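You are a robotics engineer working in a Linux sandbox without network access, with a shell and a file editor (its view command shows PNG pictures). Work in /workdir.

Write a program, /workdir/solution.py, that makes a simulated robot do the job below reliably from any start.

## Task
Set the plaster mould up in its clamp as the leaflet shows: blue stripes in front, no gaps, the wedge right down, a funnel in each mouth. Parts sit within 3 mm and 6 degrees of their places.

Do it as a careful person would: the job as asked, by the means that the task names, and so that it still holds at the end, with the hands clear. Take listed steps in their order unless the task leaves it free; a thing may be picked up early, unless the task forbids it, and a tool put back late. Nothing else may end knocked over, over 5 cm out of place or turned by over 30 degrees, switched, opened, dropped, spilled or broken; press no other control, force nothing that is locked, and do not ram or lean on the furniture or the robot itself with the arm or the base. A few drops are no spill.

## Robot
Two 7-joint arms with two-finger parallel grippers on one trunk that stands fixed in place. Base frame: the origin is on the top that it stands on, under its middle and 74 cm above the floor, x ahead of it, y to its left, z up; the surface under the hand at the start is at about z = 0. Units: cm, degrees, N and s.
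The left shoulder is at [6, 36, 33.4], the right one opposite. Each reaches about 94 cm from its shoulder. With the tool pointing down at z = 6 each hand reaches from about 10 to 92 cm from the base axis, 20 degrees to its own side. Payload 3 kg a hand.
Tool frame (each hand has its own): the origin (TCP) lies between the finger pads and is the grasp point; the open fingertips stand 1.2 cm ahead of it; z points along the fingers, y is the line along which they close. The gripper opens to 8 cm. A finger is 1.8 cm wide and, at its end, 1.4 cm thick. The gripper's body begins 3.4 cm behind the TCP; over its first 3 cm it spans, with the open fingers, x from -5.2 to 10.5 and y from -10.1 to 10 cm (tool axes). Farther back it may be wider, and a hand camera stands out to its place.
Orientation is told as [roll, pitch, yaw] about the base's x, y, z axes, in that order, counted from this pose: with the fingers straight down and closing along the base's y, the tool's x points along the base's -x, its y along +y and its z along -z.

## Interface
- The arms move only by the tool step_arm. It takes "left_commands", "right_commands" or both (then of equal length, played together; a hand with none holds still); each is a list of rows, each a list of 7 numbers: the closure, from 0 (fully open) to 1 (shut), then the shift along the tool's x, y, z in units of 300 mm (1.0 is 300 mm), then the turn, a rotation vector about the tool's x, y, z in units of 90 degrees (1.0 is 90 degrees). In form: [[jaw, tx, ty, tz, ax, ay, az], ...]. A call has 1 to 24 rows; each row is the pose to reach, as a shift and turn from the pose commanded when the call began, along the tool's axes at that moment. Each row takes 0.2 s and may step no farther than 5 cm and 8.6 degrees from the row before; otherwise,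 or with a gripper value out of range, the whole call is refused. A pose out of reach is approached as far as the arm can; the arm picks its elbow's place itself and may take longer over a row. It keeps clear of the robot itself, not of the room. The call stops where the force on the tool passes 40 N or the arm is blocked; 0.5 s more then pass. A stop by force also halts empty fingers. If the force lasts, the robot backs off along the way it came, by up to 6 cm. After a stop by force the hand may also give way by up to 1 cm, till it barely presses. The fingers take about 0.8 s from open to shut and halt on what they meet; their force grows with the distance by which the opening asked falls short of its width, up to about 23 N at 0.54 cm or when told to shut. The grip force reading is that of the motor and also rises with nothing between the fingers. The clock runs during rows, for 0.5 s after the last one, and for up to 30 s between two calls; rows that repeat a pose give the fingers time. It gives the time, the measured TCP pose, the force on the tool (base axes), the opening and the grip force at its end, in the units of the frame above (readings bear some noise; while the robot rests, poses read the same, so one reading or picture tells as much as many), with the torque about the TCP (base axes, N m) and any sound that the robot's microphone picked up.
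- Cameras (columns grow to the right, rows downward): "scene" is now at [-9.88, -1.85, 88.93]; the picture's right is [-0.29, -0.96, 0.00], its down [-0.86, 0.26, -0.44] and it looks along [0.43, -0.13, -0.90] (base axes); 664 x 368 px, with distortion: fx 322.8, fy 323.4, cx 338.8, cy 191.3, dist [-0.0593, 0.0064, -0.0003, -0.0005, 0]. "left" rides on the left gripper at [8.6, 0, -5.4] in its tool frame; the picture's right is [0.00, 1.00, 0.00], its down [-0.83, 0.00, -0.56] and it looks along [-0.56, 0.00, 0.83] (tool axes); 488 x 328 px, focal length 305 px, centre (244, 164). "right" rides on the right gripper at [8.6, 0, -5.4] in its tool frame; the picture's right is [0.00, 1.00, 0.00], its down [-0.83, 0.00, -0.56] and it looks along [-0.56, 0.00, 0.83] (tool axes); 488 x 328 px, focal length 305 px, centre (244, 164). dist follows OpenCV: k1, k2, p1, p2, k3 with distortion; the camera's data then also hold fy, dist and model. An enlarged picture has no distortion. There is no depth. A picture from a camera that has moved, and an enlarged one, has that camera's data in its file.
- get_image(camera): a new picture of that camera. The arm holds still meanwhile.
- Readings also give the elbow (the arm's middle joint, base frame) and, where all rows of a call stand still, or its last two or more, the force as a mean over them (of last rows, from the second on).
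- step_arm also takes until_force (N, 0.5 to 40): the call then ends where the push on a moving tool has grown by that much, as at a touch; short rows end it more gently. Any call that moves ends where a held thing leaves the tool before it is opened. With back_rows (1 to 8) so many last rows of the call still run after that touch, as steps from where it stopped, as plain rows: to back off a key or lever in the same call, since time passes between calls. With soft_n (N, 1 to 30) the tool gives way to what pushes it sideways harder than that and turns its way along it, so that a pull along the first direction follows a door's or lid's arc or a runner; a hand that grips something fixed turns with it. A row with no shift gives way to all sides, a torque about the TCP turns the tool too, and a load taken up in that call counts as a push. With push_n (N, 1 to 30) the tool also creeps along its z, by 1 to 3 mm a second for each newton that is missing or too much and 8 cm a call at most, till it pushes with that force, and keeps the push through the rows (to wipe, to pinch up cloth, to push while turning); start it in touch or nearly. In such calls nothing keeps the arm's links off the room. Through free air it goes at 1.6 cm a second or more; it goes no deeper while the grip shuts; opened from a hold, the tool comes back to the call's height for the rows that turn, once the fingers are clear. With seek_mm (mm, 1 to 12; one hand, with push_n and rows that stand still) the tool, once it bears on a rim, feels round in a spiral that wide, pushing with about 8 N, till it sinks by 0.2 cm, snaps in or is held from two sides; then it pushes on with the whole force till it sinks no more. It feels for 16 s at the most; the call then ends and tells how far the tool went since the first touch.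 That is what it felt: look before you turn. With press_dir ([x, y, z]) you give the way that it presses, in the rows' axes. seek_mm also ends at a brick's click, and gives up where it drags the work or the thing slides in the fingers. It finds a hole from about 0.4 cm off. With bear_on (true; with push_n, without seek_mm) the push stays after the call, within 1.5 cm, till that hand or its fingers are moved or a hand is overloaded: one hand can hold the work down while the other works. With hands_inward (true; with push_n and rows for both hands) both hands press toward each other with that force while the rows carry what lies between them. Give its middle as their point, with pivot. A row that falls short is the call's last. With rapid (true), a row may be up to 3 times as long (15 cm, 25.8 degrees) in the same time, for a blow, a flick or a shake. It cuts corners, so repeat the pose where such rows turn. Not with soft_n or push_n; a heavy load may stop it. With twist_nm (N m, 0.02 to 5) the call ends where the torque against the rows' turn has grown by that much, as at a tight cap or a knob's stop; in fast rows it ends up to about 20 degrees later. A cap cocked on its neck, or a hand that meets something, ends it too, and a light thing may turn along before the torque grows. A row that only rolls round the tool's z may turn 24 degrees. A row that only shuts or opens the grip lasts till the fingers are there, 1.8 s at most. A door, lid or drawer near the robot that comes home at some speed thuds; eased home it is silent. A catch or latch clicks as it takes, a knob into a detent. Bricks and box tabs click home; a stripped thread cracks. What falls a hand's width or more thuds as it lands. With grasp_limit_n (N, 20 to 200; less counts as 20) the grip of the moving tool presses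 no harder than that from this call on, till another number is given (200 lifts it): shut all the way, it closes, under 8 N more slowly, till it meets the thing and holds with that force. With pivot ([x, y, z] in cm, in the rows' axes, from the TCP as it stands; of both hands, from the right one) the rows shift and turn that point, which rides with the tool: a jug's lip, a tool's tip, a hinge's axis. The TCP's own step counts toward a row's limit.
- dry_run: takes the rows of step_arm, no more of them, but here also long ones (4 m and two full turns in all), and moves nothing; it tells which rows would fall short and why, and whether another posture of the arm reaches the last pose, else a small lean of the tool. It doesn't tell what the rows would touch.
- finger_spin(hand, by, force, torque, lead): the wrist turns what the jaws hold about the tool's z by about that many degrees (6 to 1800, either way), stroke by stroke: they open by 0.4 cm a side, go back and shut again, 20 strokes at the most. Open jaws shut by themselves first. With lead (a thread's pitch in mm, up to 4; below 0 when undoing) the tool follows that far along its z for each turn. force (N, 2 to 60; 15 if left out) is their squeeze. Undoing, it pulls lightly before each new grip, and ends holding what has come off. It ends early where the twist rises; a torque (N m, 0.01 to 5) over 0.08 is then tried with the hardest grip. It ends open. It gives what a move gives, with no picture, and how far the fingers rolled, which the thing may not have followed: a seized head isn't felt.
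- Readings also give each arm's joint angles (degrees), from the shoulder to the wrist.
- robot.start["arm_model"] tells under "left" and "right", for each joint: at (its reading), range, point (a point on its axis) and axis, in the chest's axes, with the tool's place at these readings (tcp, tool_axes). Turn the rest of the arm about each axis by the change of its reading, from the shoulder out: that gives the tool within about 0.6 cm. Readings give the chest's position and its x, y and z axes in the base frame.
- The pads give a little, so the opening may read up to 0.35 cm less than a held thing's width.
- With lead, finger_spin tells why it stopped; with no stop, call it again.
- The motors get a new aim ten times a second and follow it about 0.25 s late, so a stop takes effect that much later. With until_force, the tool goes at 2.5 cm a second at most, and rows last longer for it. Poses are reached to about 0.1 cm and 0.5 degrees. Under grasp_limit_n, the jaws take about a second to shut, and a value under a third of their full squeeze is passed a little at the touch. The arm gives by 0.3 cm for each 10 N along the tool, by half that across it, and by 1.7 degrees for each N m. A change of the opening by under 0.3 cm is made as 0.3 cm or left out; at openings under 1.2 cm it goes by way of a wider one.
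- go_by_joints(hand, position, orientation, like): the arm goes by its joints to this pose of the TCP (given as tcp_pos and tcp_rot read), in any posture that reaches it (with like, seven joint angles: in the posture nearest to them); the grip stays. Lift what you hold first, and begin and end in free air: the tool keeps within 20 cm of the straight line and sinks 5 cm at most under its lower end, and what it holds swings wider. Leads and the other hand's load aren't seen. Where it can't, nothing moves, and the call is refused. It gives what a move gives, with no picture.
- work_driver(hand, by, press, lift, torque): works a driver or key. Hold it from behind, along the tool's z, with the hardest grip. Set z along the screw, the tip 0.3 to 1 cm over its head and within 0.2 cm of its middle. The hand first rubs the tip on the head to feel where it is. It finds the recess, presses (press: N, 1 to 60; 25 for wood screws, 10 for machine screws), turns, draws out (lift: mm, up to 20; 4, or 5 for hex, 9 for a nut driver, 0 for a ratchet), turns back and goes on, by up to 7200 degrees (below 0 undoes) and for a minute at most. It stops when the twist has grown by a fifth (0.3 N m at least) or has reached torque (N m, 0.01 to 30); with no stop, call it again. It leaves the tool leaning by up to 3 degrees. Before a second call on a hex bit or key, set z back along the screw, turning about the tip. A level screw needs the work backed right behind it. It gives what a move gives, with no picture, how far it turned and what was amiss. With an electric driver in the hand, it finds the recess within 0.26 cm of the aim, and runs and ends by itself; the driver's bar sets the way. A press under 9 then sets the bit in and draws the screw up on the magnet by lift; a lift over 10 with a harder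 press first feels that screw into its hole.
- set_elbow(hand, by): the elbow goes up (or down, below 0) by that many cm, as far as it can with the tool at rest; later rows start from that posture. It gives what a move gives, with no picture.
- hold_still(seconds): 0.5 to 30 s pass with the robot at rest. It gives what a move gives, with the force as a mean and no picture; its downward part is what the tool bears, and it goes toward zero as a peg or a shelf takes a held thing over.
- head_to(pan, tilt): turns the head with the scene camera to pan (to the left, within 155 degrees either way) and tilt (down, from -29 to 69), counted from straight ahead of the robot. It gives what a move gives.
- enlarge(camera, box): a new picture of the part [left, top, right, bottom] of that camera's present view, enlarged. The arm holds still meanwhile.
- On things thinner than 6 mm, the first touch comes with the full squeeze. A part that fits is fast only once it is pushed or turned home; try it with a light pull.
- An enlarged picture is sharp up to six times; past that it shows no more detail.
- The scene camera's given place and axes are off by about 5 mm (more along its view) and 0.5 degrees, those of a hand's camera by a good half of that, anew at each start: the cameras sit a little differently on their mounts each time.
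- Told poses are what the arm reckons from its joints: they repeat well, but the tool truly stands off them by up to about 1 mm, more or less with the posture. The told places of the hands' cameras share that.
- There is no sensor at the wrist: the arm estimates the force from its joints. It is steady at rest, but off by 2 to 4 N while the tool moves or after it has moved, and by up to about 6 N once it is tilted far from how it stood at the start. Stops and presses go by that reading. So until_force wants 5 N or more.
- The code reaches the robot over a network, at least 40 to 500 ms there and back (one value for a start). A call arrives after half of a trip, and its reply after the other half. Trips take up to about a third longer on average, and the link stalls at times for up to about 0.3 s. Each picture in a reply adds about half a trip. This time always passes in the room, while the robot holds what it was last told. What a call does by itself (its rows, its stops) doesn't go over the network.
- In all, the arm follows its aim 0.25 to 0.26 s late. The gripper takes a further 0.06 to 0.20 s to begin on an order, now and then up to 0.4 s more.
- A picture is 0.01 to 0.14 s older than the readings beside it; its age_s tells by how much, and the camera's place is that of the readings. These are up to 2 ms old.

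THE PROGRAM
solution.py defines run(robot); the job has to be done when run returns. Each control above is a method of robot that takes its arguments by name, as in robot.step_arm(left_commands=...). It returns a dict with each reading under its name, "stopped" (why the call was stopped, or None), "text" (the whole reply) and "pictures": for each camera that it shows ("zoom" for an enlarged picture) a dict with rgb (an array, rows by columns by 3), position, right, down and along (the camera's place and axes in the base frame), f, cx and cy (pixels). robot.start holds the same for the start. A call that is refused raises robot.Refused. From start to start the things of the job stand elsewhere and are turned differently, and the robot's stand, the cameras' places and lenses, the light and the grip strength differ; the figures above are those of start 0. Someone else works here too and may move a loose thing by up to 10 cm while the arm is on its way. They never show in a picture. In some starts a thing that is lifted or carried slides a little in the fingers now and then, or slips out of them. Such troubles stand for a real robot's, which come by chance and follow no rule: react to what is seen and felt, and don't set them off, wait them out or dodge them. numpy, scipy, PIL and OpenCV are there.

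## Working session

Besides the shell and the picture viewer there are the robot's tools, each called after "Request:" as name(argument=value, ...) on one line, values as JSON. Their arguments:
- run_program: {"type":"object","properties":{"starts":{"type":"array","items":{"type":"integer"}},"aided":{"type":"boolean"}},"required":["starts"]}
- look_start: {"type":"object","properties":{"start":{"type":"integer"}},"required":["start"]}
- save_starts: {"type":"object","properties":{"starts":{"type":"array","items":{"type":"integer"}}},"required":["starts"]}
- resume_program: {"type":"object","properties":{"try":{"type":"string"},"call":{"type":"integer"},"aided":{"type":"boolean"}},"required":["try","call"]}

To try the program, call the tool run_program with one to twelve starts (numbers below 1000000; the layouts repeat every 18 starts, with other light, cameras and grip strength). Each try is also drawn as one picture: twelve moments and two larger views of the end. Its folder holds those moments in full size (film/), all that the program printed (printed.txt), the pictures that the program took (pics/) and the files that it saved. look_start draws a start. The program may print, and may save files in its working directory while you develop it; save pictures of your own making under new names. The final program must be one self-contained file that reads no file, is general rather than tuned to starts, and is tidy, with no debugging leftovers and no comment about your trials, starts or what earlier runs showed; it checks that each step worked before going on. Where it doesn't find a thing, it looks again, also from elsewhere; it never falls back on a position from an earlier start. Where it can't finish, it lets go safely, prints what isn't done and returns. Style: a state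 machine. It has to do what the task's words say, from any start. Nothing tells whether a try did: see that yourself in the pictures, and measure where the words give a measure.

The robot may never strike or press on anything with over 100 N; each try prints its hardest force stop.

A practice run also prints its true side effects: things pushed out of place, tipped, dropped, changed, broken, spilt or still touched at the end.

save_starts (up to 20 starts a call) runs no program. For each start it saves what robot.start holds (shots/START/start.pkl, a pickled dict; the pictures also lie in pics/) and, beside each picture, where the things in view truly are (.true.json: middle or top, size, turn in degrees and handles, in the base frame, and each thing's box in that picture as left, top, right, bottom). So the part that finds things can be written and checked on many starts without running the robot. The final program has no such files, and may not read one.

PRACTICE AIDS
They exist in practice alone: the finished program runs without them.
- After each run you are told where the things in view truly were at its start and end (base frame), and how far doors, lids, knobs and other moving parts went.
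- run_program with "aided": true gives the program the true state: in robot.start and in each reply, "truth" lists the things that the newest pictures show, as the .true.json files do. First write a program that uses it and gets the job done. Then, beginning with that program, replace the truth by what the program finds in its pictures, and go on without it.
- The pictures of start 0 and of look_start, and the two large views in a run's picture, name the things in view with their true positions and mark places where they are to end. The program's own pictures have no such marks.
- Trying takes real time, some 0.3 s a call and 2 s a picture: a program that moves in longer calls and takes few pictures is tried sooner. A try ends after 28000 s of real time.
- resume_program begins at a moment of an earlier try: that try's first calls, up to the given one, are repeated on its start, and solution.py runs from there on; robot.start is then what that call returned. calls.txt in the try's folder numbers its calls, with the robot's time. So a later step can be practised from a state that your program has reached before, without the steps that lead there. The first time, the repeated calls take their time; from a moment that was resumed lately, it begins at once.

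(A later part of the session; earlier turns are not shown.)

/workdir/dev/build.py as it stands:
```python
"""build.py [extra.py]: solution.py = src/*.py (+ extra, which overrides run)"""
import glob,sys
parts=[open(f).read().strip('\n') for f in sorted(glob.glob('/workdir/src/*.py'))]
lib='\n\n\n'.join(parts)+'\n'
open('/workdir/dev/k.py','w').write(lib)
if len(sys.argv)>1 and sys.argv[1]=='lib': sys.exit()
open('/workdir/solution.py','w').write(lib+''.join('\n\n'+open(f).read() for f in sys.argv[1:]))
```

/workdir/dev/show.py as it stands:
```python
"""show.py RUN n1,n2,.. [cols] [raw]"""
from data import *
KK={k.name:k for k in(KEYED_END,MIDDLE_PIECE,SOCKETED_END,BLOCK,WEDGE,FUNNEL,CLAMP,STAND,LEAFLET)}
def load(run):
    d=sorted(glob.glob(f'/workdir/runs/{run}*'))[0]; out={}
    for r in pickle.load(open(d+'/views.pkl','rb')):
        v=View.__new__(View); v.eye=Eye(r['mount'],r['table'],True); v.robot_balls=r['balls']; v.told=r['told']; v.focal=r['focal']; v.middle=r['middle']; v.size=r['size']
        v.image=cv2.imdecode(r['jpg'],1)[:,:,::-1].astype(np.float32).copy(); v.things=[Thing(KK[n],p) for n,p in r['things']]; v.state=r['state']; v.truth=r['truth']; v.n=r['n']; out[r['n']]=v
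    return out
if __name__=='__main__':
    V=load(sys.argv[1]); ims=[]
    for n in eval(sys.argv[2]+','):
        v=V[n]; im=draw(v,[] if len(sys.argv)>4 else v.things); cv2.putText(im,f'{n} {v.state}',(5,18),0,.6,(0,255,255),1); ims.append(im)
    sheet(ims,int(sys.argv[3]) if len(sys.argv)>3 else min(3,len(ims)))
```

```bash
cd /workdir; cat dev/debug.py; cat dev/lg.sh; python3 dev/build.py dev/debug.py
```

```text
import time as _t, pickle as _p, traceback as _tb
np.set_printoptions(precision=2,suppress=True,linewidth=200)
_F=open('log.txt','w'); _N=[0,0]; _J=[None]; _VIEWS=[]; _TR=[None]
def L(*a): print(*a,file=_F,flush=True)
_print=print
def print(*a,**k):
    if 'file' in k: return _print(*a,**k)
    _print('!!',*a,file=_F,flush=True); _T.append((len(_J[0].bench.done),' '.join(map(str,a)).replace('Trouble: ','').replace('the ','')[:70]))
    if len(_T)>4 and len(set(_T[-5:]))==1 and 'slid' not in _T[-1][1]: raise RuntimeError('loop')
_T=[]
_call=Rig.call
def call(self,c,**a):
    _N[0]+=1
    try: r=_call(self,c,**a)
    except Trouble as e: L('  REFUSED',_N[0],e,{k:np.round(v,1).tolist() if k!='hand' else v for k,v in a.items() if 'commands' not in k},[h.angles.tolist() for h in self.hands]); raise
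    if r.get('truth'): _TR[0]=r['truth']
    if c in('step_arm','go_by_joints'):
        h=a.get('hand') or ('left' if 'left_commands' in a else 'right'); o={k:v for k,v in a.items() if k in('until_force','push_n','soft_n')}
        d='' if c!='step_arm' else np.array(a[h+'_commands'][-1][1:4])*30
        dq=np.abs(np.array(a['like'])-r[h+'_joint angles']).max().round() if 'like' in a else ''
        L(f"  #{_N[0]} t{r['clock']:.0f} {c[:4]} {h[0]} {d}{dq} {o or ''} p{r[h+'_tcp_pos']} r{r[h+'_tcp_rot']} F{r[h+'_force']} w{r[h+'_gripper_width']} {r['stopped'] or ''} {('q'+str(np.round(r[h+'_joint angles']).astype(int).tolist())) if 'like' in a else ''}", r['text'][:300].replace('\n','|') if r['stopped'] and _N[1]<0 else '')
    return r
Rig.call=call
_look=Hand.look
def look(self):
    v=_look(self); import copy; c=copy.copy(v); c.n=_N[0]; c.image=cv2.imencode('.jpg',v.image[:,:,::-1].clip(0,255).astype('uint8'),[1,95])[1]; _VIEWS.append(c); c.truth=_TR[0]; L(f"  #{_N[0]} look F{self.reading('force')} p{self.reading('tcp_pos')}"); return v
Hand.look=look
_over=Rig.overview
def overview(self,pan):
    v=_over(self,pan); import copy; c=copy.copy(v); c.n=_N[0]; c.image=cv2.imencode('.jpg',v.image[:,:,::-1].clip(0,255).astype('uint8'),[1,92])[1]; _VIEWS.append(c); c.truth=_TR[0]; return v
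Rig.overview=overview
def rel(t):
    b=_J[0].bench; T=inverse(b.clamp.pose)@t.pose
    return f"{t.kind.name[:6]}{T[:3,3]}{Rotation.from_matrix(T[:3,:3]).as_euler('xyz',degrees=True).round(1)}"
def vs_truth(t):
    c=[x for x in _TR[0] or [] if np.linalg.norm(t.centre-x['centre'])<3]
    if not c: return ''
    x=min(c,key=lambda x:np.linalg.norm(t.centre-x['centre'])); e=t.centre+(0.15*t.pose[:3,0] if t.kind in(KEYED_END,MIDDLE_PIECE) else 0)-x['centre']
    return f" ERR{e} dyaw{(heading(t.pose)-x['yaw']+180)%360-180:.1f} {x['name'][:6]} tilt{x['tilt']}"
def _wrap(name):
    f=getattr(Job,name)
    def g(self,*a):
        _J[0]=self; t0=_t.time()
        if name not in('check_hold','calibrate'): L(f'== {name} #{_N[0]}')
        g0=self.move.grasp if self.move else None; c0=self.bench.clamp.pose if self.bench.clamp else None
        was=a[0].eye.calibrated if name=='calibrate' else False
        try: r=f(self,*a)
        finally:
            if name=='check_hold': m=self.move; d=inverse(m.grasp)@g0; L('   hold d',d[:3,3],rotation_vector(d[:3,:3]).round(1),vs_truth(m.thing))
            for v in _VIEWS if not(name=='calibrate' and was) else ():
                if not hasattr(v,'things'): v.things=[(t.kind.name,t.pose) for t in self.bench.things()[3:]]; v.state=name; v.mount=v.eye.mount
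        m=self.move
        if name=='calibrate' and not was: L('  mount',a[0].side,a[0].eye.mount,'clamp',self.bench.clamp.pose[:3,3],round(heading(self.bench.clamp.pose),2))
        if name=='survey':
            for t in self.bench.props+self.bench.loose: L('  ',rel(t))
        if name in('choose','replan') and m and m.grasp is not None: L(f"  {_t.time()-t0:.0f}s step{STEPS.index(self.step)} {m.hand.side} {rel(m.thing)} {'final' if m.final else 'aside' if m.width else 'SHOVE'}{m.goal[:2,3].round()} cost{m.cost:.1f} grasp{m.grasp[:3,3]} z{m.grasp[:3,2]} x{m.grasp[:3,0]}")
        if name in('examine','approach'): L('  ',rel(m.thing),vs_truth(m.thing))
        if name in('lower','verify'): L('   clamp',self.bench.clamp.pose[:3,3],round(heading(self.bench.clamp.pose),2))
        return r
    setattr(Job,name,g)
for _n in 'draw_back survey choose examine approach shove grip carry put_aside lower slide release press verify tick_off inspect recover replan finish give_up check_hold calibrate'.split(): _wrap(_n)
def _logged(name,fmt):
    f=globals()[name]
    def g(*a,**k):
        r=f(*a,**k); s=fmt(a,r)
        if s: L('   ',name,s)
        return r
    globals()[name]=g
import sys as _s
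_logged('calibrate_on',lambda a,r:f'{r[1]:.2f} n{len(a[2])}')
_logged('identify',lambda a,r:f'{r[0].kind.name} margin {r[1]:.1f}')
_logged('agreement',lambda a,r:f'{a[0].kind.name} {r:.2f}' if _s._getframe(2).f_code.co_name in('examine','approach','verify','calibrate','sound') else '')
_logged('in_place',lambda a,r:f'{rel(a[0])} {mismatch(*a[:2]):.2f} {r} {vs_truth(a[0])}')
_logged('tumbled',lambda a,r:f'{a[1].name} {[rel(t)+vs_truth(t) for t in r]}')
_run=run
def run(robot):
    t0=_t.time()
    try: _run(robot)
    except Exception: _print(_tb.format_exc()[-500:] if 'loop' not in _tb.format_exc()[-20:] else 'LOOP')
    finally:
        _p.dump([dict(n=v.n,jpg=v.image,told=v.told,focal=v.focal,middle=v.middle,size=v.size,balls=v.robot_balls,mount=getattr(v,'mount',v.eye.mount),table=v.eye.table,things=getattr(v,'things',[]),state=getattr(v,'state',''),truth=v.truth) for v in _VIEWS],open('views.pkl','wb'))
        j=_J[0]; _print(f'calls {_N[0]} done {len(j.bench.done)} troubles {j.troubles} moves {j.moves} real {_t.time()-t0:.0f}s {__import__('resource').getrusage(0).ru_maxrss//1024}MB',*(f'|{k[0]}:{k[1]}x{n}' for k,n in Counter(_T).items()))
#!/bin/bash
# lg.sh RUN from-pattern [to-pattern]
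f=/workdir/runs/$1/log.txt
grep -v ' look F\|identify' $f | awk -v a="$2" -v b="${3:-ZZZZ}" '$0~a{s=1} s&&$0~b{exit} s' | awk '/== survey/{s=1;print} /== choose/{s=0} !s||/^!!/' | sed "s/{'until_force': \([0-9]*\)}/uf\1/; s/stopped in row.*/STOP/; s/, /,/g; s/  */ /g" | cut -c1-140
```

Request:
run_program(starts=[93,94,98,99,100,101,102,104,105,106,107], aided=false)

```text
start 93: the program ran to its end; ended at 239 s after 181 calls; force stops 0; side effects: none; picture: runs/024_start93/film.png
truly, at the start (base frame, cm): keyed mould end middle [24.3, 22.0, 3.9], turned -33.0 degrees; middle mould piece middle [32.5, -29.0, 3.9], turned 159.0 degrees; middle mould piece middle [44.4, 24.0, 3.9], turned 49.0 degrees; middle mould piece middle [45.5, -43.9, 3.9], turned -77.0 degrees; socketed mould end middle [40.9, 9.7, 3.9], turned 60.0 degrees; pressure block middle [49.6, -6.4, 3.5], turned -5.0 degrees; red wedge middle [27.5, -21.4, 5.7], turned -90.0 degrees; slip funnel middle [23.6, 5.6, 2.0], turned 39.0 degrees; slip funnel middle [27.5, -7.1, 2.9], turned -90.0 degrees; slip funnel middle [27.5, -11.7, 2.9], turned -90.0 degrees; slip funnel middle [27.5, -16.3, 2.9], turned -90.0 degrees; leaflet middle [62.9, -6.8, 13.3], turned -88.0 degrees; middle fountain dish middle [48.5, 49.5, 1.3], turned -90.0 degrees; large fountain dish middle [34.5, 44.5, 1.3], turned -90.0 degrees; funnel stand middle [27.5, -11.8, 1.1], turned -90.0 degrees; leaflet middle [64.9, 67.0, 13.3], turned -90.0 degrees
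truly, at the end (base frame, cm): keyed mould end middle [24.3, 22.0, 3.9], turned -33.0 degrees; middle mould piece middle [32.5, -29.0, 3.9], turned 159.0 degrees; middle mould piece middle [44.4, 24.0, 3.9], turned 49.0 degrees; middle mould piece middle [45.5, -43.9, 3.9], turned -77.0 degrees; socketed mould end middle [40.9, 9.7, 3.9], turned 60.0 degrees; pressure block middle [49.6, -6.4, 3.5], turned -5.0 degrees; red wedge middle [27.5, -21.4, 5.7], turned -90.0 degrees; slip funnel middle [23.6, 5.6, 2.0], turned 39.0 degrees; slip funnel middle [27.5, -7.1, 2.9], turned -90.0 degrees; slip funnel middle [27.5, -11.7, 2.9], turned -90.0 degrees; slip funnel middle [27.5, -16.3, 2.9], turned -90.0 degrees; funnel stand middle [27.5, -11.8, 1.1], turned -90.0 degrees; leaflet middle [62.9, -6.8, 13.3], turned -88.0 degrees
LOOP
calls 181 done 0 troubles 4 moves 0 real 355s 564MB |0:right camera does not make out clamp.x5

start 94: the program ran to its end; ended at 1294 s after 615 calls; force stops 0; side effects: none; picture: runs/024_start94/film.png
truly, at the start (base frame, cm): keyed mould end middle [45.1, -41.5, 3.9], turned 177.0 degrees; middle mould piece middle [20.3, -74.4, 3.9], turned 15.0 degrees; middle mould piece middle [12.6, -15.5, 3.9], turned 25.0 degrees; middle mould piece middle [10.9, -52.0, 3.9], turned 116.0 degrees; socketed mould end middle [50.1, -31.9, 3.9], turned -169.0 degrees; pressure block middle [40.9, -81.6, 3.5], turned -131.0 degrees; red wedge middle [38.5, -71.3, 0.8], turned -126.0 degrees; slip funnel middle [22.9, -29.7, 2.9], turned -76.0 degrees; slip funnel middle [24.1, -34.2, 2.9], turned -76.0 degrees; slip funnel middle [25.2, -38.6, 2.9], turned -76.0 degrees; slip funnel middle [26.4, -43.1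, 2.9], turned -76.0 degrees; middle fountain dish middle [48.5, 14.5, 1.3], turned -90.0 degrees; large fountain dish middle [34.5, 9.5, 1.3], turned -90.0 degrees; blue underglaze pot middle [17.5, -107.8, 2.3], turned -100.0 degrees
truly, at the end (base frame, cm): keyed mould end middle [39.6, -36.0, 5.1], turned -90.0 degrees; middle mould piece middle [39.5, -39.7, 5.1], turned -90.0 degrees; middle mould piece middle [39.5, -43.9, 5.1], turned -90.0 degrees; middle mould piece middle [39.5, -48.1, 5.1], turned -90.0 degrees; socketed mould end middle [39.5, -51.5, 5.1], turned -90.0 degrees; pressure block middle [39.5, -54.0, 4.7], turned -90.0 degrees; red wedge middle [39.6, -56.5, 6.4], turned -90.0 degrees; slip funnel middle [39.5, -37.5, 9.7], turned -92.0 degrees; slip funnel middle [39.5, -41.7, 9.7], turned -47.0 degrees; slip funnel middle [39.5, -50.0, 9.7], turned -157.0 degrees; slip funnel middle [39.5, -45.7, 9.7], turned -30.0 degrees
calls 615 done 11 troubles 1 moves 14 real 1956s 837MB |10:there is no free way for left arm.x1

start 98: the program ran to its end; ended at 1054 s after 520 calls; force stops 0; side effects: none; picture: runs/024_start98/film.png
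truly, at the start (base frame, cm): keyed mould end middle [20.6, -4.9, 3.9], turned 175.0 degrees; middle mould piece middle [28.7, -30.6, 3.9], turned 82.0 degrees; middle mould piece middle [21.1, 8.6, 3.9], turned 108.0 degrees; middle mould piece middle [44.2, -36.5, 3.9], turned 40.0 degrees; socketed mould end middle [50.6, -7.3, 3.9], turned -179.0 degrees; pressure block middle [18.9, -15.7, 3.5], turned 4.0 degrees; red wedge middle [26.1, -19.7, 3.0], turned 106.0 degrees; slip funnel middle [29.5, 0.9, 2.9], turned -95.0 degrees; slip funnel middle [29.1, -3.7, 2.9], turned -95.0 degrees; slip funnel middle [28.7, -8.3, 2.9], turned -95.0 degrees; slip funnel middle [28.5, -12.8, 2.9], turned -96.0 degrees; leaflet middle [65.2, -9.2, 13.3], turned -90.0 degrees; funnel stand middle [28.7, -8.3, 1.1], turned -95.0 degrees
truly, at the end (base frame, cm): keyed mould end middle [39.6, 3.9, 5.1], turned -90.0 degrees; middle mould piece middle [39.6, 0.3, 5.1], turned -90.0 degrees; middle mould piece middle [39.5, -8.1, 5.1], turned -90.0 degrees; middle mould piece middle [39.5, -3.9, 5.1], turned -90.0 degrees; socketed mould end middle [39.5, -11.6, 5.1], turned -90.0 degrees; pressure block middle [39.5, -14.1, 4.7], turned -90.0 degrees; red wedge middle [39.4, -16.5, 6.4], turned -90.0 degrees; slip funnel middle [39.6, -5.8, 9.7], turned -41.0 degrees; slip funnel middle [39.5, -10.1, 9.7], turned -180.0 degrees; slip funnel middle [39.6, -1.6, 9.7], turned -48.0 degrees; slip funnel middle [39.6, 2.6, 9.7], turned 21.0 degrees
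calls 520 done 11 troubles 0 moves 12 real 1651s 565MB

start 99: the program ran to its end; ended at 1091 s after 499 calls; force stops 0; side effects: none; picture: runs/024_start99/film.png
truly, at the start (base frame, cm): keyed mould end middle [35.6, 12.7, 3.9], turned 36.0 degrees; middle mould piece middle [37.2, -34.4, 3.9], turned -2.0 degrees; middle mould piece middle [31.4, 20.8, 3.9], turned 114.0 degrees; middle mould piece middle [41.6, -20.2, 3.9], turned 3.0 degrees; socketed mould end middle [29.0, 3.9, 3.9], turned 100.0 degrees; pressure block middle [27.4, -34.9, 3.5], turned -158.0 degrees; red wedge middle [26.4, -24.0, 5.7], turned -78.0 degrees; slip funnel middle [21.3, 5.1, 2.0], turned -179.0 degrees; slip funnel middle [23.5, -10.0, 2.9], turned -78.0 degrees; slip funnel middle [24.4, -14.5, 2.9], turned -78.0 degrees; slip funnel middle [25.4, -19.0, 2.9], turned -78.0 degrees; leaflet middle [55.8, -2.9, 13.3], turned -91.0 degrees; funnel stand middle [24.4, -14.5, 1.1], turned -78.0 degrees
truly, at the end (base frame, cm): keyed mould end middle [34.4, -1.1, 5.1], turned -90.0 degrees; middle mould piece middle [34.5, -4.7, 5.1], turned -90.0 degrees; middle mould piece middle [34.4, -13.1, 5.1], turned -90.0 degrees; middle mould piece middle [34.5, -8.9, 5.1], turned -90.0 degrees; socketed mould end middle [34.4, -16.5, 5.1], turned -90.0 degrees; pressure block middle [34.4, -19.0, 4.7], turned -90.0 degrees; red wedge middle [34.5, -21.5, 6.4], turned -90.0 degrees; slip funnel middle [34.5, -2.5, 9.7], turned -135.0 degrees; slip funnel middle [34.5, -6.7, 9.7], turned 38.0 degrees; slip funnel middle [34.4, -10.9, 9.7], turned 64.0 degrees; slip funnel middle [34.5, -15.1, 9.7], turned 36.0 degrees
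calls 499 done 11 troubles 0 moves 12 real 1502s 564MB

start 100: the program ran to its end; ended at 1223 s after 551 calls; force stops 0; side effects: none; picture: runs/024_start100/film.png
truly, at the start (base frame, cm): keyed mould end middle [20.6, 21.5, 3.9], turned 164.0 degrees; middle mould piece middle [36.1, -27.9, 3.9], turned 103.0 degrees; middle mould piece middle [29.6, 20.4, 3.9], turned -140.0 degrees; middle mould piece middle [46.8, -25.2, 3.9], turned 160.0 degrees; socketed mould end middle [38.2, 21.1, 3.9], turned -163.0 degrees; pressure block middle [23.9, -27.8, 3.5], turned -109.0 degrees; red wedge middle [26.1, -15.6, 5.7], turned -76.0 degrees; slip funnel middle [21.4, 2.7, 2.9], turned -76.0 degrees; slip funnel middle [22.6, -1.8, 2.9], turned -76.0 degrees; slip funnel middle [23.7, -6.3, 2.9], turned -76.0 degrees; slip funnel middle [24.8, -10.7, 2.9], turned -76.0 degrees; leaflet middle [63.2, -2.5, 13.3], turned -92.0 degrees; middle fountain dish middle [48.5, 54.5, 1.3], turned -90.0 degrees; funnel stand middle [23.7, -6.3, 1.1], turned -76.0 degrees; large fountain dish middle [34.5, 49.5, 1.3], turned -90.0 degrees
truly, at the end (base frame, cm): keyed mould end middle [39.5, 3.9, 5.1], turned -90.0 degrees; middle mould piece middle [39.5, -3.9, 5.1], turned -90.0 degrees; middle mould piece middle [39.5, 0.3, 5.1], turned -90.0 degrees; middle mould piece middle [39.5, -8.1, 5.1], turned -90.0 degrees; socketed mould end middle [39.5, -11.5, 5.1], turned -90.0 degrees; pressure block middle [39.5, -14.0, 4.7], turned -90.0 degrees; red wedge middle [39.5, -16.5, 6.4], turned -90.0 degrees; slip funnel middle [39.5, -1.7, 9.7], turned 62.0 degrees; slip funnel middle [39.5, -5.9, 9.7], turned -23.0 degrees; slip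 funnel middle [39.5, 2.6, 9.7], turned -119.0 degrees; slip funnel middle [39.5, -10.1, 9.7], turned -171.0 degrees
calls 551 done 11 troubles 1 moves 13 real 1561s 564MB |3:middle mould piece slipped from jaws.x1

start 101: the program ran to its end; ended at 952 s after 504 calls; force stops 0; side effects: none; picture: runs/024_start101/film.png
truly, at the start (base frame, cm): keyed mould end middle [25.4, 18.7, 3.9], turned -47.0 degrees; middle mould piece middle [40.6, -16.8, 3.9], turned 179.0 degrees; middle mould piece middle [9.0, 8.1, 3.9], turned -146.0 degrees; middle mould piece middle [38.7, -30.8, 3.9], turned 22.0 degrees; socketed mould end middle [39.4, 24.7, 3.9], turned -160.0 degrees; pressure block middle [16.6, -18.5, 3.5], turned 164.0 degrees; red wedge middle [20.6, -9.9, 5.7], turned -106.0 degrees; slip funnel middle [25.9, 8.3, 2.9], turned -106.0 degrees; slip funnel middle [24.6, 3.8, 2.9], turned -106.0 degrees; slip funnel middle [23.3, -0.6, 2.9], turned -106.0 degrees; slip funnel middle [22.0, -5.0, 2.9], turned -106.0 degrees; leaflet middle [62.4, 11.6, 13.3], turned -97.0 degrees; middle fountain dish middle [48.5, 64.5, 1.3], turned -90.0 degrees; funnel stand middle [23.3, -0.6, 1.1], turned -106.0 degrees; large fountain dish middle [34.5, 59.5, 1.3], turned -90.0 degrees
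truly, at the end (base frame, cm): keyed mould end middle [39.4, 13.9, 5.1], turned -90.0 degrees; middle mould piece middle [39.5, 10.3, 5.1], turned -90.0 degrees; middle mould piece middle [39.6, 1.9, 5.1], turned -90.0 degrees; middle mould piece middle [39.6, 6.1, 5.1], turned -90.0 degrees; socketed mould end middle [39.6, -1.5, 5.1], turned -90.0 degrees; pressure block middle [39.6, -4.0, 4.7], turned 90.0 degrees; red wedge middle [39.6, -6.5, 6.4], turned -90.0 degrees; slip funnel middle [39.4, 12.6, 9.7], turned -130.0 degrees; slip funnel middle [39.5, 8.4, 9.7], turned 37.0 degrees; slip funnel middle [39.6, 4.1, 9.7], turned 53.0 degrees; slip funnel middle [39.6, -0.1, 9.7], turned 140.0 degrees
calls 504 done 11 troubles 0 moves 12 real 1355s 563MB

start 102: the program ran to its end; ended at 782 s after 403 calls; force stops 0; side effects: none; picture: runs/024_start102/film.png
truly, at the start (base frame, cm): keyed mould end middle [33.8, 38.1, 3.9], turned 164.0 degrees; middle mould piece middle [48.7, -5.1, 3.9], turned -160.0 degrees; middle mould piece middle [29.5, 19.9, 3.9], turned -62.0 degrees; middle mould piece middle [33.8, -32.7, 3.9], turned -74.0 degrees; socketed mould end middle [13.5, 4.7, 3.9], turned 122.0 degrees; pressure block middle [46.6, -21.1, 3.5], turned -48.0 degrees; red wedge middle [24.6, -21.6, 0.8], turned -138.0 degrees; slip funnel middle [27.5, 7.5, 2.9], turned -90.0 degrees; slip funnel middle [27.5, 2.9, 2.9], turned -90.0 degrees; slip funnel middle [27.5, -1.7, 2.9], turned -90.0 degrees; slip funnel middle [27.5, -6.3, 2.9], turned -90.0 degrees; leaflet middle [64.1, -1.4, 13.3], turned -91.0 degrees; funnel stand middle [27.5, -1.7, 1.1], turned -90.0 degrees; middle fountain dish middle [48.5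, 59.5, 1.3], turned -90.0 degrees
truly, at the end (base frame, cm): keyed mould end middle [39.5, 9.0, 5.1], turned -90.0 degrees; middle mould piece middle [39.5, 1.2, 5.1], turned -90.0 degrees; middle mould piece middle [39.5, -3.0, 5.1], turned -90.0 degrees; middle mould piece middle [39.4, 5.4, 5.1], turned -90.0 degrees; socketed mould end middle [39.5, -6.5, 5.1], turned -90.0 degrees; pressure block middle [39.6, -9.0, 4.7], turned -90.0 degrees; red wedge middle [44.0, -33.1, 0.8], turned -45.0 degrees; slip funnel middle [27.5, 7.5, 2.9], turned -90.0 degrees; slip funnel middle [27.5, 2.9, 2.9], turned -90.0 degrees; slip funnel middle [27.5, -1.7, 2.9], turned -90.0 degrees; slip funnel middle [27.5, -6.3, 2.9], turned -90.0 degrees; shipping label middle [43.5, -70.8, 7.5], turned -90.0 degrees; clay packet middle [28.0, -64.3, 1.9], turned -86.0 degrees; label feeder middle [46.1, -70.8, 3.8], turned -90.0 degrees
LOOP
calls 403 done 6 troubles 4 moves 10 real 1158s 564MB |6:there is no free way for right arm.x5

start 104: the program ran to its end; ended at 1335 s after 651 calls; force stops 0; side effects: none; picture: runs/024_start104/film.png
truly, at the start (base frame, cm): keyed mould end middle [38.6, 13.6, 3.9], turned -125.0 degrees; middle mould piece middle [14.0, -20.9, 3.9], turned -161.0 degrees; middle mould piece middle [11.0, -6.0, 3.9], turned 174.0 degrees; middle mould piece middle [31.0, -37.4, 3.9], turned -60.0 degrees; socketed mould end middle [14.4, 1.2, 3.9], turned 71.0 degrees; pressure block middle [22.4, -27.3, 3.5], turned -79.0 degrees; red wedge middle [23.5, -16.3, 5.7], turned -89.0 degrees; slip funnel middle [15.8, 7.7, 2.0], turned -79.0 degrees; slip funnel middle [23.3, -2.1, 2.9], turned -89.0 degrees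; slip funnel middle [23.4, -6.7, 2.9], turned -89.0 degrees; slip funnel middle [23.4, -11.3, 2.9], turned -89.0 degrees; leaflet middle [55.7, -14.9, 13.3], turned -92.0 degrees
truly, at the end (base frame, cm): keyed mould end middle [34.5, 3.9, 5.1], turned -90.0 degrees; middle mould piece middle [34.5, -8.1, 5.1], turned -90.0 degrees; middle mould piece middle [34.6, -3.9, 5.1], turned -90.0 degrees; middle mould piece middle [34.5, 0.3, 5.1], turned -90.0 degrees; socketed mould end middle [34.5, -11.5, 5.1], turned -90.0 degrees; pressure block middle [34.5, -14.0, 4.7], turned -90.0 degrees; red wedge middle [34.5, -16.5, 6.4], turned -90.0 degrees; slip funnel middle [34.5, 2.7, 9.7], turned 170.0 degrees; slip funnel middle [34.5, -10.0, 9.7], turned -165.0 degrees; slip funnel middle [34.5, -5.7, 9.7], turned 39.0 degrees; slip funnel middle [34.5, -1.5, 9.7], turned -65.0 degrees
calls 651 done 11 troubles 2 moves 15 real 1905s 563MB |3:middle mould piece is not where it was seen.x1 |4:socketed mould end slid in jaws.x1

start 105: the program ran to its end; ended at 2609 s after 1279 calls; force stops 0; side effects: none; picture: runs/024_start105/film.png
truly, at the start (base frame, cm): keyed mould end middle [45.1, 9.8, 3.9], turned 93.0 degrees; middle mould piece middle [4.9, -11.0, 3.9], turned -160.0 degrees; middle mould piece middle [37.3, 29.7, 3.9], turned 174.0 degrees; middle mould piece middle [43.4, -18.9, 3.9], turned -87.0 degrees; socketed mould end middle [38.7, 20.8, 3.9], turned -16.0 degrees; pressure block middle [15.5, -13.4, 3.5], turned 6.0 degrees; red wedge middle [31.8, -27.4, 0.8], turned 41.0 degrees; slip funnel middle [27.0, 16.9, 2.9], turned -101.0 degrees; slip funnel middle [26.2, 12.4, 2.9], turned -101.0 degrees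; slip funnel middle [25.3, 7.9, 2.9], turned -101.0 degrees; slip funnel middle [24.5, 3.4, 2.9], turned -101.0 degrees; leaflet middle [60.3, 1.0, 13.3], turned -90.0 degrees; middle fountain dish middle [43.5, 59.5, 1.3], turned -90.0 degrees
truly, at the end (base frame, cm): keyed mould end middle [34.5, 9.0, 5.1], turned -90.0 degrees; middle mould piece middle [4.9, -11.0, 3.9], turned -160.0 degrees; middle mould piece middle [34.4, 1.1, 5.1], turned -90.0 degrees; middle mould piece middle [34.5, 5.4, 5.1], turned -90.0 degrees; socketed mould end middle [38.7, 20.8, 3.9], turned -16.0 degrees; pressure block middle [15.5, -13.4, 3.5], turned 6.0 degrees; red wedge middle [31.8, -27.4, 0.8], turned 41.0 degrees; slip funnel middle [27.0, 16.9, 2.9], turned -101.0 degrees; slip funnel middle [26.2, 12.4, 2.9], turned -101.0 degrees; slip funnel middle [25.3, 7.9, 2.9], turned -101.0 degrees; slip funnel middle [24.5, 3.4, 2.9], turned -101.0 degrees
LOOP
calls 1279 done 3 troubles 19 moves 4 real 4762s 563MB |2:middle mould piece slipped from jaws.x1 |2:pictures do not show which way round middle mould piece is.x3 |2:no middle mould piece is to be seen.x1 |3:no middle mould piece is to be seen.x12 |3:pictures do not show which way round middle mould piece is.x3

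start 106: the program ran to its end; ended at 1118 s after 572 calls; force stops 0; side effects: none; picture: runs/024_start106/film.png
truly, at the start (base frame, cm): keyed mould end middle [48.9, 21.2, 3.9], turned 131.0 degrees; middle mould piece middle [28.3, -40.7, 3.9], turned -132.0 degrees; middle mould piece middle [24.9, 15.3, 3.9], turned 175.0 degrees; middle mould piece middle [48.4, -27.7, 3.9], turned 56.0 degrees; socketed mould end middle [49.5, 10.9, 3.9], turned -20.0 degrees; pressure block middle [18.0, -13.1, 3.5], turned 30.0 degrees; red wedge middle [21.1, -24.3, 0.8], turned 176.0 degrees; slip funnel middle [23.6, 8.8, 1.4], turned 60.0 degrees; slip funnel middle [26.4, -1.8, 2.9], turned -84.0 degrees; slip funnel middle [26.9, -6.4, 2.9], turned -84.0 degrees; slip funnel middle [27.4, -11.0, 2.9], turned -84.0 degrees; leaflet middle [64.2, -8.8, 13.3], turned -90.0 degrees; funnel stand middle [26.9, -6.4, 1.1], turned -84.0 degrees; middle fountain dish middle [48.5, 54.5, 1.3], turned -90.0 degrees; large fountain dish middle [34.5, 49.5, 1.3], turned -90.0 degrees
truly, at the end (base frame, cm): keyed mould end middle [39.4, 3.9, 5.1], turned -90.0 degrees; middle mould piece middle [39.5, -8.1, 5.1], turned -90.0 degrees; middle mould piece middle [39.4, 0.3, 5.1], turned -90.0 degrees; middle mould piece middle [39.4, -3.9, 5.1], turned -90.0 degrees; socketed mould end middle [39.5, -11.5, 5.1], turned -90.0 degrees; pressure block middle [39.4, -14.0, 4.7], turned -90.0 degrees; red wedge middle [39.4, -16.5, 6.4], turned -90.0 degrees; slip funnel middle [39.5, -10.1, 9.7], turned 90.0 degrees; slip funnel middle [39.4, 2.6, 9.7], turned -30.0 degrees; slip funnel middle [39.4, -5.8, 9.7], turned -139.0 degrees; slip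 funnel middle [39.4, -1.7, 9.7], turned 43.0 degrees
calls 572 done 11 troubles 1 moves 13 real 1594s 564MB |3:middle mould piece has been moved.x1

start 107: the program ran to its end; ended at 837 s after 465 calls; force stops 0; side effects: none; picture: runs/024_start107/film.png
truly, at the start (base frame, cm): keyed mould end middle [31.3, 4.8, 3.9], turned -44.0 degrees; middle mould piece middle [45.3, -43.4, 3.9], turned -146.0 degrees; middle mould piece middle [19.9, 11.9, 3.9], turned 21.0 degrees; middle mould piece middle [49.8, -25.7, 3.9], turned 75.0 degrees; socketed mould end middle [40.9, 10.7, 3.9], turned 64.0 degrees; pressure block middle [47.9, -35.4, 3.5], turned 98.0 degrees; red wedge middle [26.7, -27.3, 5.7], turned -86.0 degrees; slip funnel middle [23.9, 0.0, 2.0], turned 173.0 degrees; slip funnel middle [25.7, -13.0, 2.9], turned -86.0 degrees; slip funnel middle [26.0, -17.6, 2.9], turned -86.0 degrees; slip funnel middle [26.4, -22.2, 2.9], turned -86.0 degrees; leaflet middle [65.2, -17.0, 13.3], turned -90.0 degrees; middle fountain dish middle [48.5, 44.5, 1.3], turned -90.0 degrees; large fountain dish middle [34.5, 39.5, 1.3], turned -90.0 degrees
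truly, at the end (base frame, cm): keyed mould end middle [39.5, -6.1, 5.1], turned -90.0 degrees; middle mould piece middle [39.5, -18.1, 5.1], turned -91.0 degrees; middle mould piece middle [39.5, -9.7, 5.1], turned -90.0 degrees; middle mould piece middle [39.5, -13.9, 5.1], turned -90.0 degrees; socketed mould end middle [39.6, -21.6, 5.1], turned -91.0 degrees; pressure block middle [39.5, -24.1, 4.7], turned -91.0 degrees; red wedge middle [39.5, -26.5, 6.4], turned -91.0 degrees; slip funnel middle [39.6, -20.1, 9.7], turned -148.0 degrees; slip funnel middle [39.5, -7.4, 9.7], turned -41.0 degrees; slip funnel middle [39.5, -11.7, 9.7], turned 52.0 degrees; slip funnel middle [39.6, -15.9, 9.7], turned 166.0 degrees
calls 465 done 11 troubles 0 moves 11 real 1123s 564MB
```

```bash
cd /workdir; grep "calibrate_on\|mount" runs/024_start93/log.txt | head -8; for s in 94 98 99 100 101 102 104 105 106 107; do echo -n "$s: "; grep "calibrate_on" runs/024_start$s/log.txt | tr -d '\n'; echo; done; sed -n 164,182p src/45_finding.py; cat dev/show2.py; dev/lg.sh 024_start102 "step6" | cut -c1-150 | grep -v "hold d\|agreement" | head -70
```

```text
    calibrate_on 0.86 n4
  mount left [-0.04  0.11  0.45  0.13 -0.08  0.01] clamp [39.53  0.64  0.  ] -90.17
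    calibrate_on 0.00 n4
    calibrate_on 0.00 n4
    calibrate_on 0.00 n4
    calibrate_on 0.00 n4
    calibrate_on 0.00 n4
94:     calibrate_on 0.83 n4    calibrate_on 0.84 n2
98:     calibrate_on 0.83 n4    calibrate_on 0.87 n4
99:     calibrate_on 0.89 n4    calibrate_on 0.88 n4
100:     calibrate_on 0.89 n4    calibrate_on 0.89 n4
101:     calibrate_on 0.88 n4    calibrate_on 0.88 n4
102:     calibrate_on 0.89 n4    calibrate_on 0.90 n4
104:     calibrate_on 0.89 n4    calibrate_on 0.88 n4
105:     calibrate_on 0.84 n4    calibrate_on 0.90 n4
106:     calibrate_on 0.86 n4    calibrate_on 0.85 n4
107:     calibrate_on 0.92 n4    calibrate_on 0.83 n4
def calibrate_on(clamp, eye, views, cover):
    """Fit the camera's mount and the clamp's place to several views; returns the clamp and how well they all agree."""
    eye.mount = np.zeros(6)
    clamp = settle_on(clamp, views[0], cover)[1]
    seen = [settle_on(clamp, view, cover)[1] for view in views]
    points = [CLAMP.shape.points[view.outline(thing, cover)] for thing, view in zip(seen, views)]
    pixels = [view.project(apply(thing.pose, edge)) for thing, view, edge in zip(seen, views, points)]

    def misses(values):
        eye.mount, pose = values[3:], on_table(*values[:3])
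        errors = [view.project(apply(pose, edge)) - aim for view, edge, aim in zip(views, points, pixels)]
        return np.r_[np.concatenate(errors).ravel() / 2, 3 * eye.mount / MOUNT_SPREAD]

    values = least_squares(misses, np.r_[clamp.pose[:2, 3], heading(clamp.pose), eye.mount], loss="soft_l1").x
    eye.mount = values[3:]
    clamp = fit(Thing(CLAMP, on_table(*values[:3])), views, cover, LEVEL, (0.3, 0.2, 0.15, 0.1), eye=eye)
    return clamp, np.mean([evidence(clamp, view, cover)[0] for view in views])


"""show2.py cols RUN:n1,n2 RUN:n ... [raw]"""
from show import *
ims=[]; raw=sys.argv[-1]=='raw'
for a in sys.argv[2:len(sys.argv)-raw]:
    run,ns=a.split(':'); V=load(run+'/' if False else run)
    for n in eval(ns+','):
        n=min(V,key=lambda k:abs(k-n)); v=V[n]; im=draw(v,[] if raw else v.things); cv2.putText(im,f'{run[4:]} {n} {v.state}',(5,18),0,.6,(0,255,255),1); ims.append(im)
sheet(ims,int(sys.argv[1]))
 26s step6 left wedge[ 28.65 -11.05 1.5 ][ -0. 82.9 -48.2] aside[ 29. -29.] cost5.7 grasp[0.26 0. 8.4 ] z[0.98 0. 0.17] x[-0.17 0. 0.98]
== examine #304
 #305 t587 go_b l 3.0 p[24.86,-15.62,11.6] r[-0.3,-13.7,-93.0] F[-0.4,-0.8,1.4] w7.6 q[49,19,19,136,0,14,-26] 
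 #308 t592 go_b l 2.0 p[28.26,-21.87,12.59] r[-0.1,-1.7,176.3] F[0.5,-2.6,-1.1] w7.6 q[67,28,2,111,1,41,-116] 
 wedge[ 28.68 -10.9 1.5 ][ 0.3 82.7 -48.2] 
== choose #310
 20s step6 left wedge[ 28.68 -10.9 1.5 ][ 0.3 82.7 -48.2] aside[ 30. -25.] cost6.1 grasp[0.26 0. 8.4 ] z[0.98 0. 0.17] x[-0.17 0. 0.98]
== approach #310
 #311 t611 go_b l 0.0 p[36.73,-0.59,46.82] r[-0.1,0.0,-165.7] F[1.2,-2.1,-0.1] w7.6 q[50,-15,0,115,0,80,-116] 
 #312 t617 go_b l 1.0 p[22.45,-23.66,11.35] r[0.0,17.3,41.8] F[-1.0,-1.9,1.8] w7.6 q[62,28,11,117,22,30,95] 
 #313 t618 step l [0 0 0] p[22.43,-23.63,11.31] r[0.0,17.3,41.8] F[-1.8,-1.9,2.0] w6.0 
 #314 t619 step l [ 0.04 -0. -0.03] uf8 p[22.43,-23.66,11.41] r[0.0,17.3,41.8] F[-1.8,-1.9,1.5] w6.0 
 #317 t624 step l [-2.68 0.09 8.63] uf8 p[22.36,-23.67,2.37] r[0.0,17.3,41.8] F[0.0,-1.5,0.9] w6.0 
 #320 t626 step l [-0.04 0.05 -0. ] uf8 p[22.33,-23.51,2.34] r[0.0,17.3,41.8] F[-2.2,-2.0,1.6] w6.0 
 wedge[ 28.61 -10.96 1.5 ][ 0.3 82.7 -48.2] 
== grip #320
 #321 t628 step l [0 0 0] p[22.33,-23.51,2.35] r[0.0,17.3,41.8] F[-2.2,-1.9,1.8] w4.37 
 #322 t629 step l [ 0.74 0. -2.39] uf15 p[22.32,-23.52,4.82] r[0.0,17.3,41.8] F[-0.7,-1.4,-2.0] w4.37 
== carry #322
 #325 t634 step l [-0.22 -2.21 -1.57] p[24.3,-24.71,6.27] r[-11.6,9.5,-0.2] F[-1.0,-1.4,0.1] w4.37 
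 #326 t638 step l [-2.57 -1.38 -0.56] p[26.97,-26.0,6.63] r[-12.4,-4.6,-47.1] F[0.5,-1.0,-0.1] w4.37 
 #327 t641 step l [-2.58 1.4 0.11] p[29.68,-27.01,6.41] r[-1.2,-11.5,-91.9] F[-0.1,-2.1,-0.7] w4.37 
 #328 t644 step l [-1.03 2.73 -0.05] p[32.42,-28.11,6.61] r[10.2,-6.3,-136.8] F[-0.6,-1.8,0.5] w4.37 
 #329 t647 step l [0.6 2.38 0.68] p[34.47,-29.47,6.28] r[11.8,7.7,179.9] F[-0.7,-0.1,1.6] w4.37 
 #330 t650 step l [ 1.91 1.87 -0.78] p[36.23,-31.21,7.65] r[0.5,17.0,135.2] F[0.3,-2.9,0.1] w4.37 
== put_aside #330
 #333 t654 step l [-0.95 -0.04 2.91] uf8 p[36.22,-31.1,4.62] r[-0.3,16.9,134.9] F[-2.2,-1.2,-1.1] w4.37 
 #336 t659 step l [-0.8 0.08 2.68] uf8 p[36.21,-31.19,2.37] r[0.0,17.3,135.0] F[1.3,-0.5,2.1] w4.37 STOP
 #337 t661 step l [0 0 0] p[36.21,-31.19,2.37] r[0.0,17.3,135.0] F[1.5,-0.9,1.8] w5.98 
 #338 t662 step l [ 2.68 0. -8.59] p[36.15,-31.08,11.31] r[-0.1,17.3,135.0] F[-3.3,-1.7,-0.2] w5.98 
== examine #338
 #339 t665 go_b l 0.0 p[37.6,-29.04,12.65] r[-0.1,-1.8,-179.8] F[-0.5,-1.8,-1.6] w5.98 q[60,45,5,82,-2,54,-115] 
 #342 t670 go_b l 1.0 p[34.07,-23.1,11.56] r[0.1,-13.7,-90.4] F[0.1,-2.6,-0.4] w5.98 q[63,31,2,113,12,24,-37] 
 wedge[35.92 -9.22 1.41][-5.3 82.4 39.2] 
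== choose #344
 1s step6 right wedge[35.92 -9.22 1.41][-5.3 82.4 39.2] final[ 40. -10.] cost9.8 grasp[ 0.28 0. 10.1 ] z[ 0.5 0. -0.87] x[-0.87 0. -0.5 ]
== approach #344
 #345 t673 go_b l 2.0 p[56.55,8.4,39.37] r[-1.4,-10.2,-53.1] F[-0.1,-2.5,0.1] w5.98 q[28,-2,-1,114,7,60,-29] 
 #346 t675 go_b l 1.0 p[40.95,42.27,59.0] r[1.7,-4.7,-10.0] F[-0.2,-2.5,-1.4] w5.98 q[-9,-35,0,115,0,95,-20] 
 #347 t677 go_b r 2.0 p[37.44,-32.4,11.5] r[-1.1,52.6,-46.0] F[0.0,-3.6,-0.4] w7.6 q[-20,13,10,143,27,72,17] 
 #348 t678 step r [0 0 0] p[37.44,-32.4,11.51] r[-1.0,52.5,-45.9] F[-0.1,-3.6,-0.6] w6.0 
 #349 t679 step r [-0.02 -0.03 -0.02] uf8 p[37.43,-32.52,11.51] r[-1.0,52.5,-46.4] F[-0.4,-3.6,0.1] w6.0 
 #352 t685 step r [-7.04 0.23 5.61] uf8 p[37.42,-32.33,2.43] r[-1.3,52.4,-46.3] F[0.3,-2.7,0.0] w6.0 
 #355 t687 step r [ 0.01 0.02 -0.06] uf8 p[37.39,-32.3,2.56] r[-1.3,52.4,-46.3] F[-0.3,-3.1,-0.6] w6.0 
 wedge[35.82 -9.2 1.41][-5.3 82.4 39.2] 
== grip #355
 #356 t688 step r [0 0 0] p[37.44,-32.3,2.55] r[-1.2,52.3,-46.3] F[0.8,-2.2,0.2] w4.37 
 #357 t690 step r [ 1.98 -0.03 -1.53] uf15 p[37.43,-32.29,5.07] r[-1.3,52.3,-46.3] F[0.8,-2.6,-2.2] w4.37 
== carry #357
 #362 t697 step r [ 5.17 -0.09 -3.99] uf15 p[37.44,-32.27,11.56] r[-1.3,52.3,-46.3] F[-0.5,-2.6,-1.2] w4.37 
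 REFUSED 365 go_by_joints was refused: it found no way there; nothing moved {'hand': 'right','position': [39.4,-10.4,28.9],'orientation': [-
 #366 t701 step r [ 3.16 -0.06 -2.45] uf8 p[37.4,-32.33,15.6] r[-1.3,52.3,-46.3] F[1.9,-3.1,-2.1] w4.37 
!! Trouble: there is no free way for the right arm.
== recover #366
== replan #367
 0s step6 right wedge[35.76 -9.19 10.48][-5.9 82.3 38.6] aside[ 40. -29.] cost4.0 grasp[ 0.33 -0.01 10.07] z[ 0.5 0. -0.87] x[-0.87 0. -0.5 
== carry #367
 #370 t708 step r [-7.82 1.29 2.53] p[40.26,-33.47,7.86] r[-0.8,52.6,-45.9] F[0.1,-2.6,-2.1] w4.37 
 #371 t712 step r [-2.17 1.46 -2.74] p[43.77,-34.92,7.73] r[-0.5,52.8,-45.4] F[0.8,-2.6,-1.4] w4.37 
 #372 t715 step r [-2.11 1.47 -2.84] p[47.31,-36.39,7.81] r[0.0,53.1,-44.9] F[-1.2,-3.9,-1.7] w4.37 
== put_aside #372
 #375 t718 step r [-2.43 0.03 1.79] uf8 p[47.39,-36.32,4.73] r[0.1,53.1,-44.9] F[0.3,-2.7,0.4] w4.37 
 #378 t723 step r [-2.23 -0.09 1.68] uf8 p[47.33,-36.37,2.54] r[0.0,52.8,-44.9] F[1.2,-3.8,1.0] w4.37 STOP
 #379 t725 step r [0 0 0] p[47.33,-36.37,2.53] r[0.0,52.8,-44.9] F[1.1,-3.6,0.7] w5.98 
 #380 t726 step r [ 7.17 0. -5.44] p[47.28,-36.39,11.58] r[0.0,52.7,-45.0] F[0.6,-3.7,-1.0] w5.98 
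== examine #380
 #381 t730 go_b r 0.0 p[43.65,-44.79,43.31] r[27.1,9.9,-4.0] F[-0.6,-1.1,-0.9] w5.98 q[-4,-22,-18,126,17,92,-15] 
 #382 t734 go_b r 4.0 p[44.44,-48.84,7.85] r[12.5,-36.7,169.6] F[0.2,-3.7,1.2] w5.98 q[8,24,-20,129,-7,64,-182] 
 #383 t736 go_b r 0.0 p[49.95,-33.03,11.64] r[0.3,-13.9,-180.0] F[0.3,-3.2,-0.5] w5.98 q[6,11,-3,139,2,44,-178] 
 #386 t740 go_b r 1.0 p[37.63,-43.49,18.61] r[9.6,-22.8,157.6] F[0.5,-1.5,0.6] w5.98 q[12,-11,-23,152,-10,63,-163] 
```

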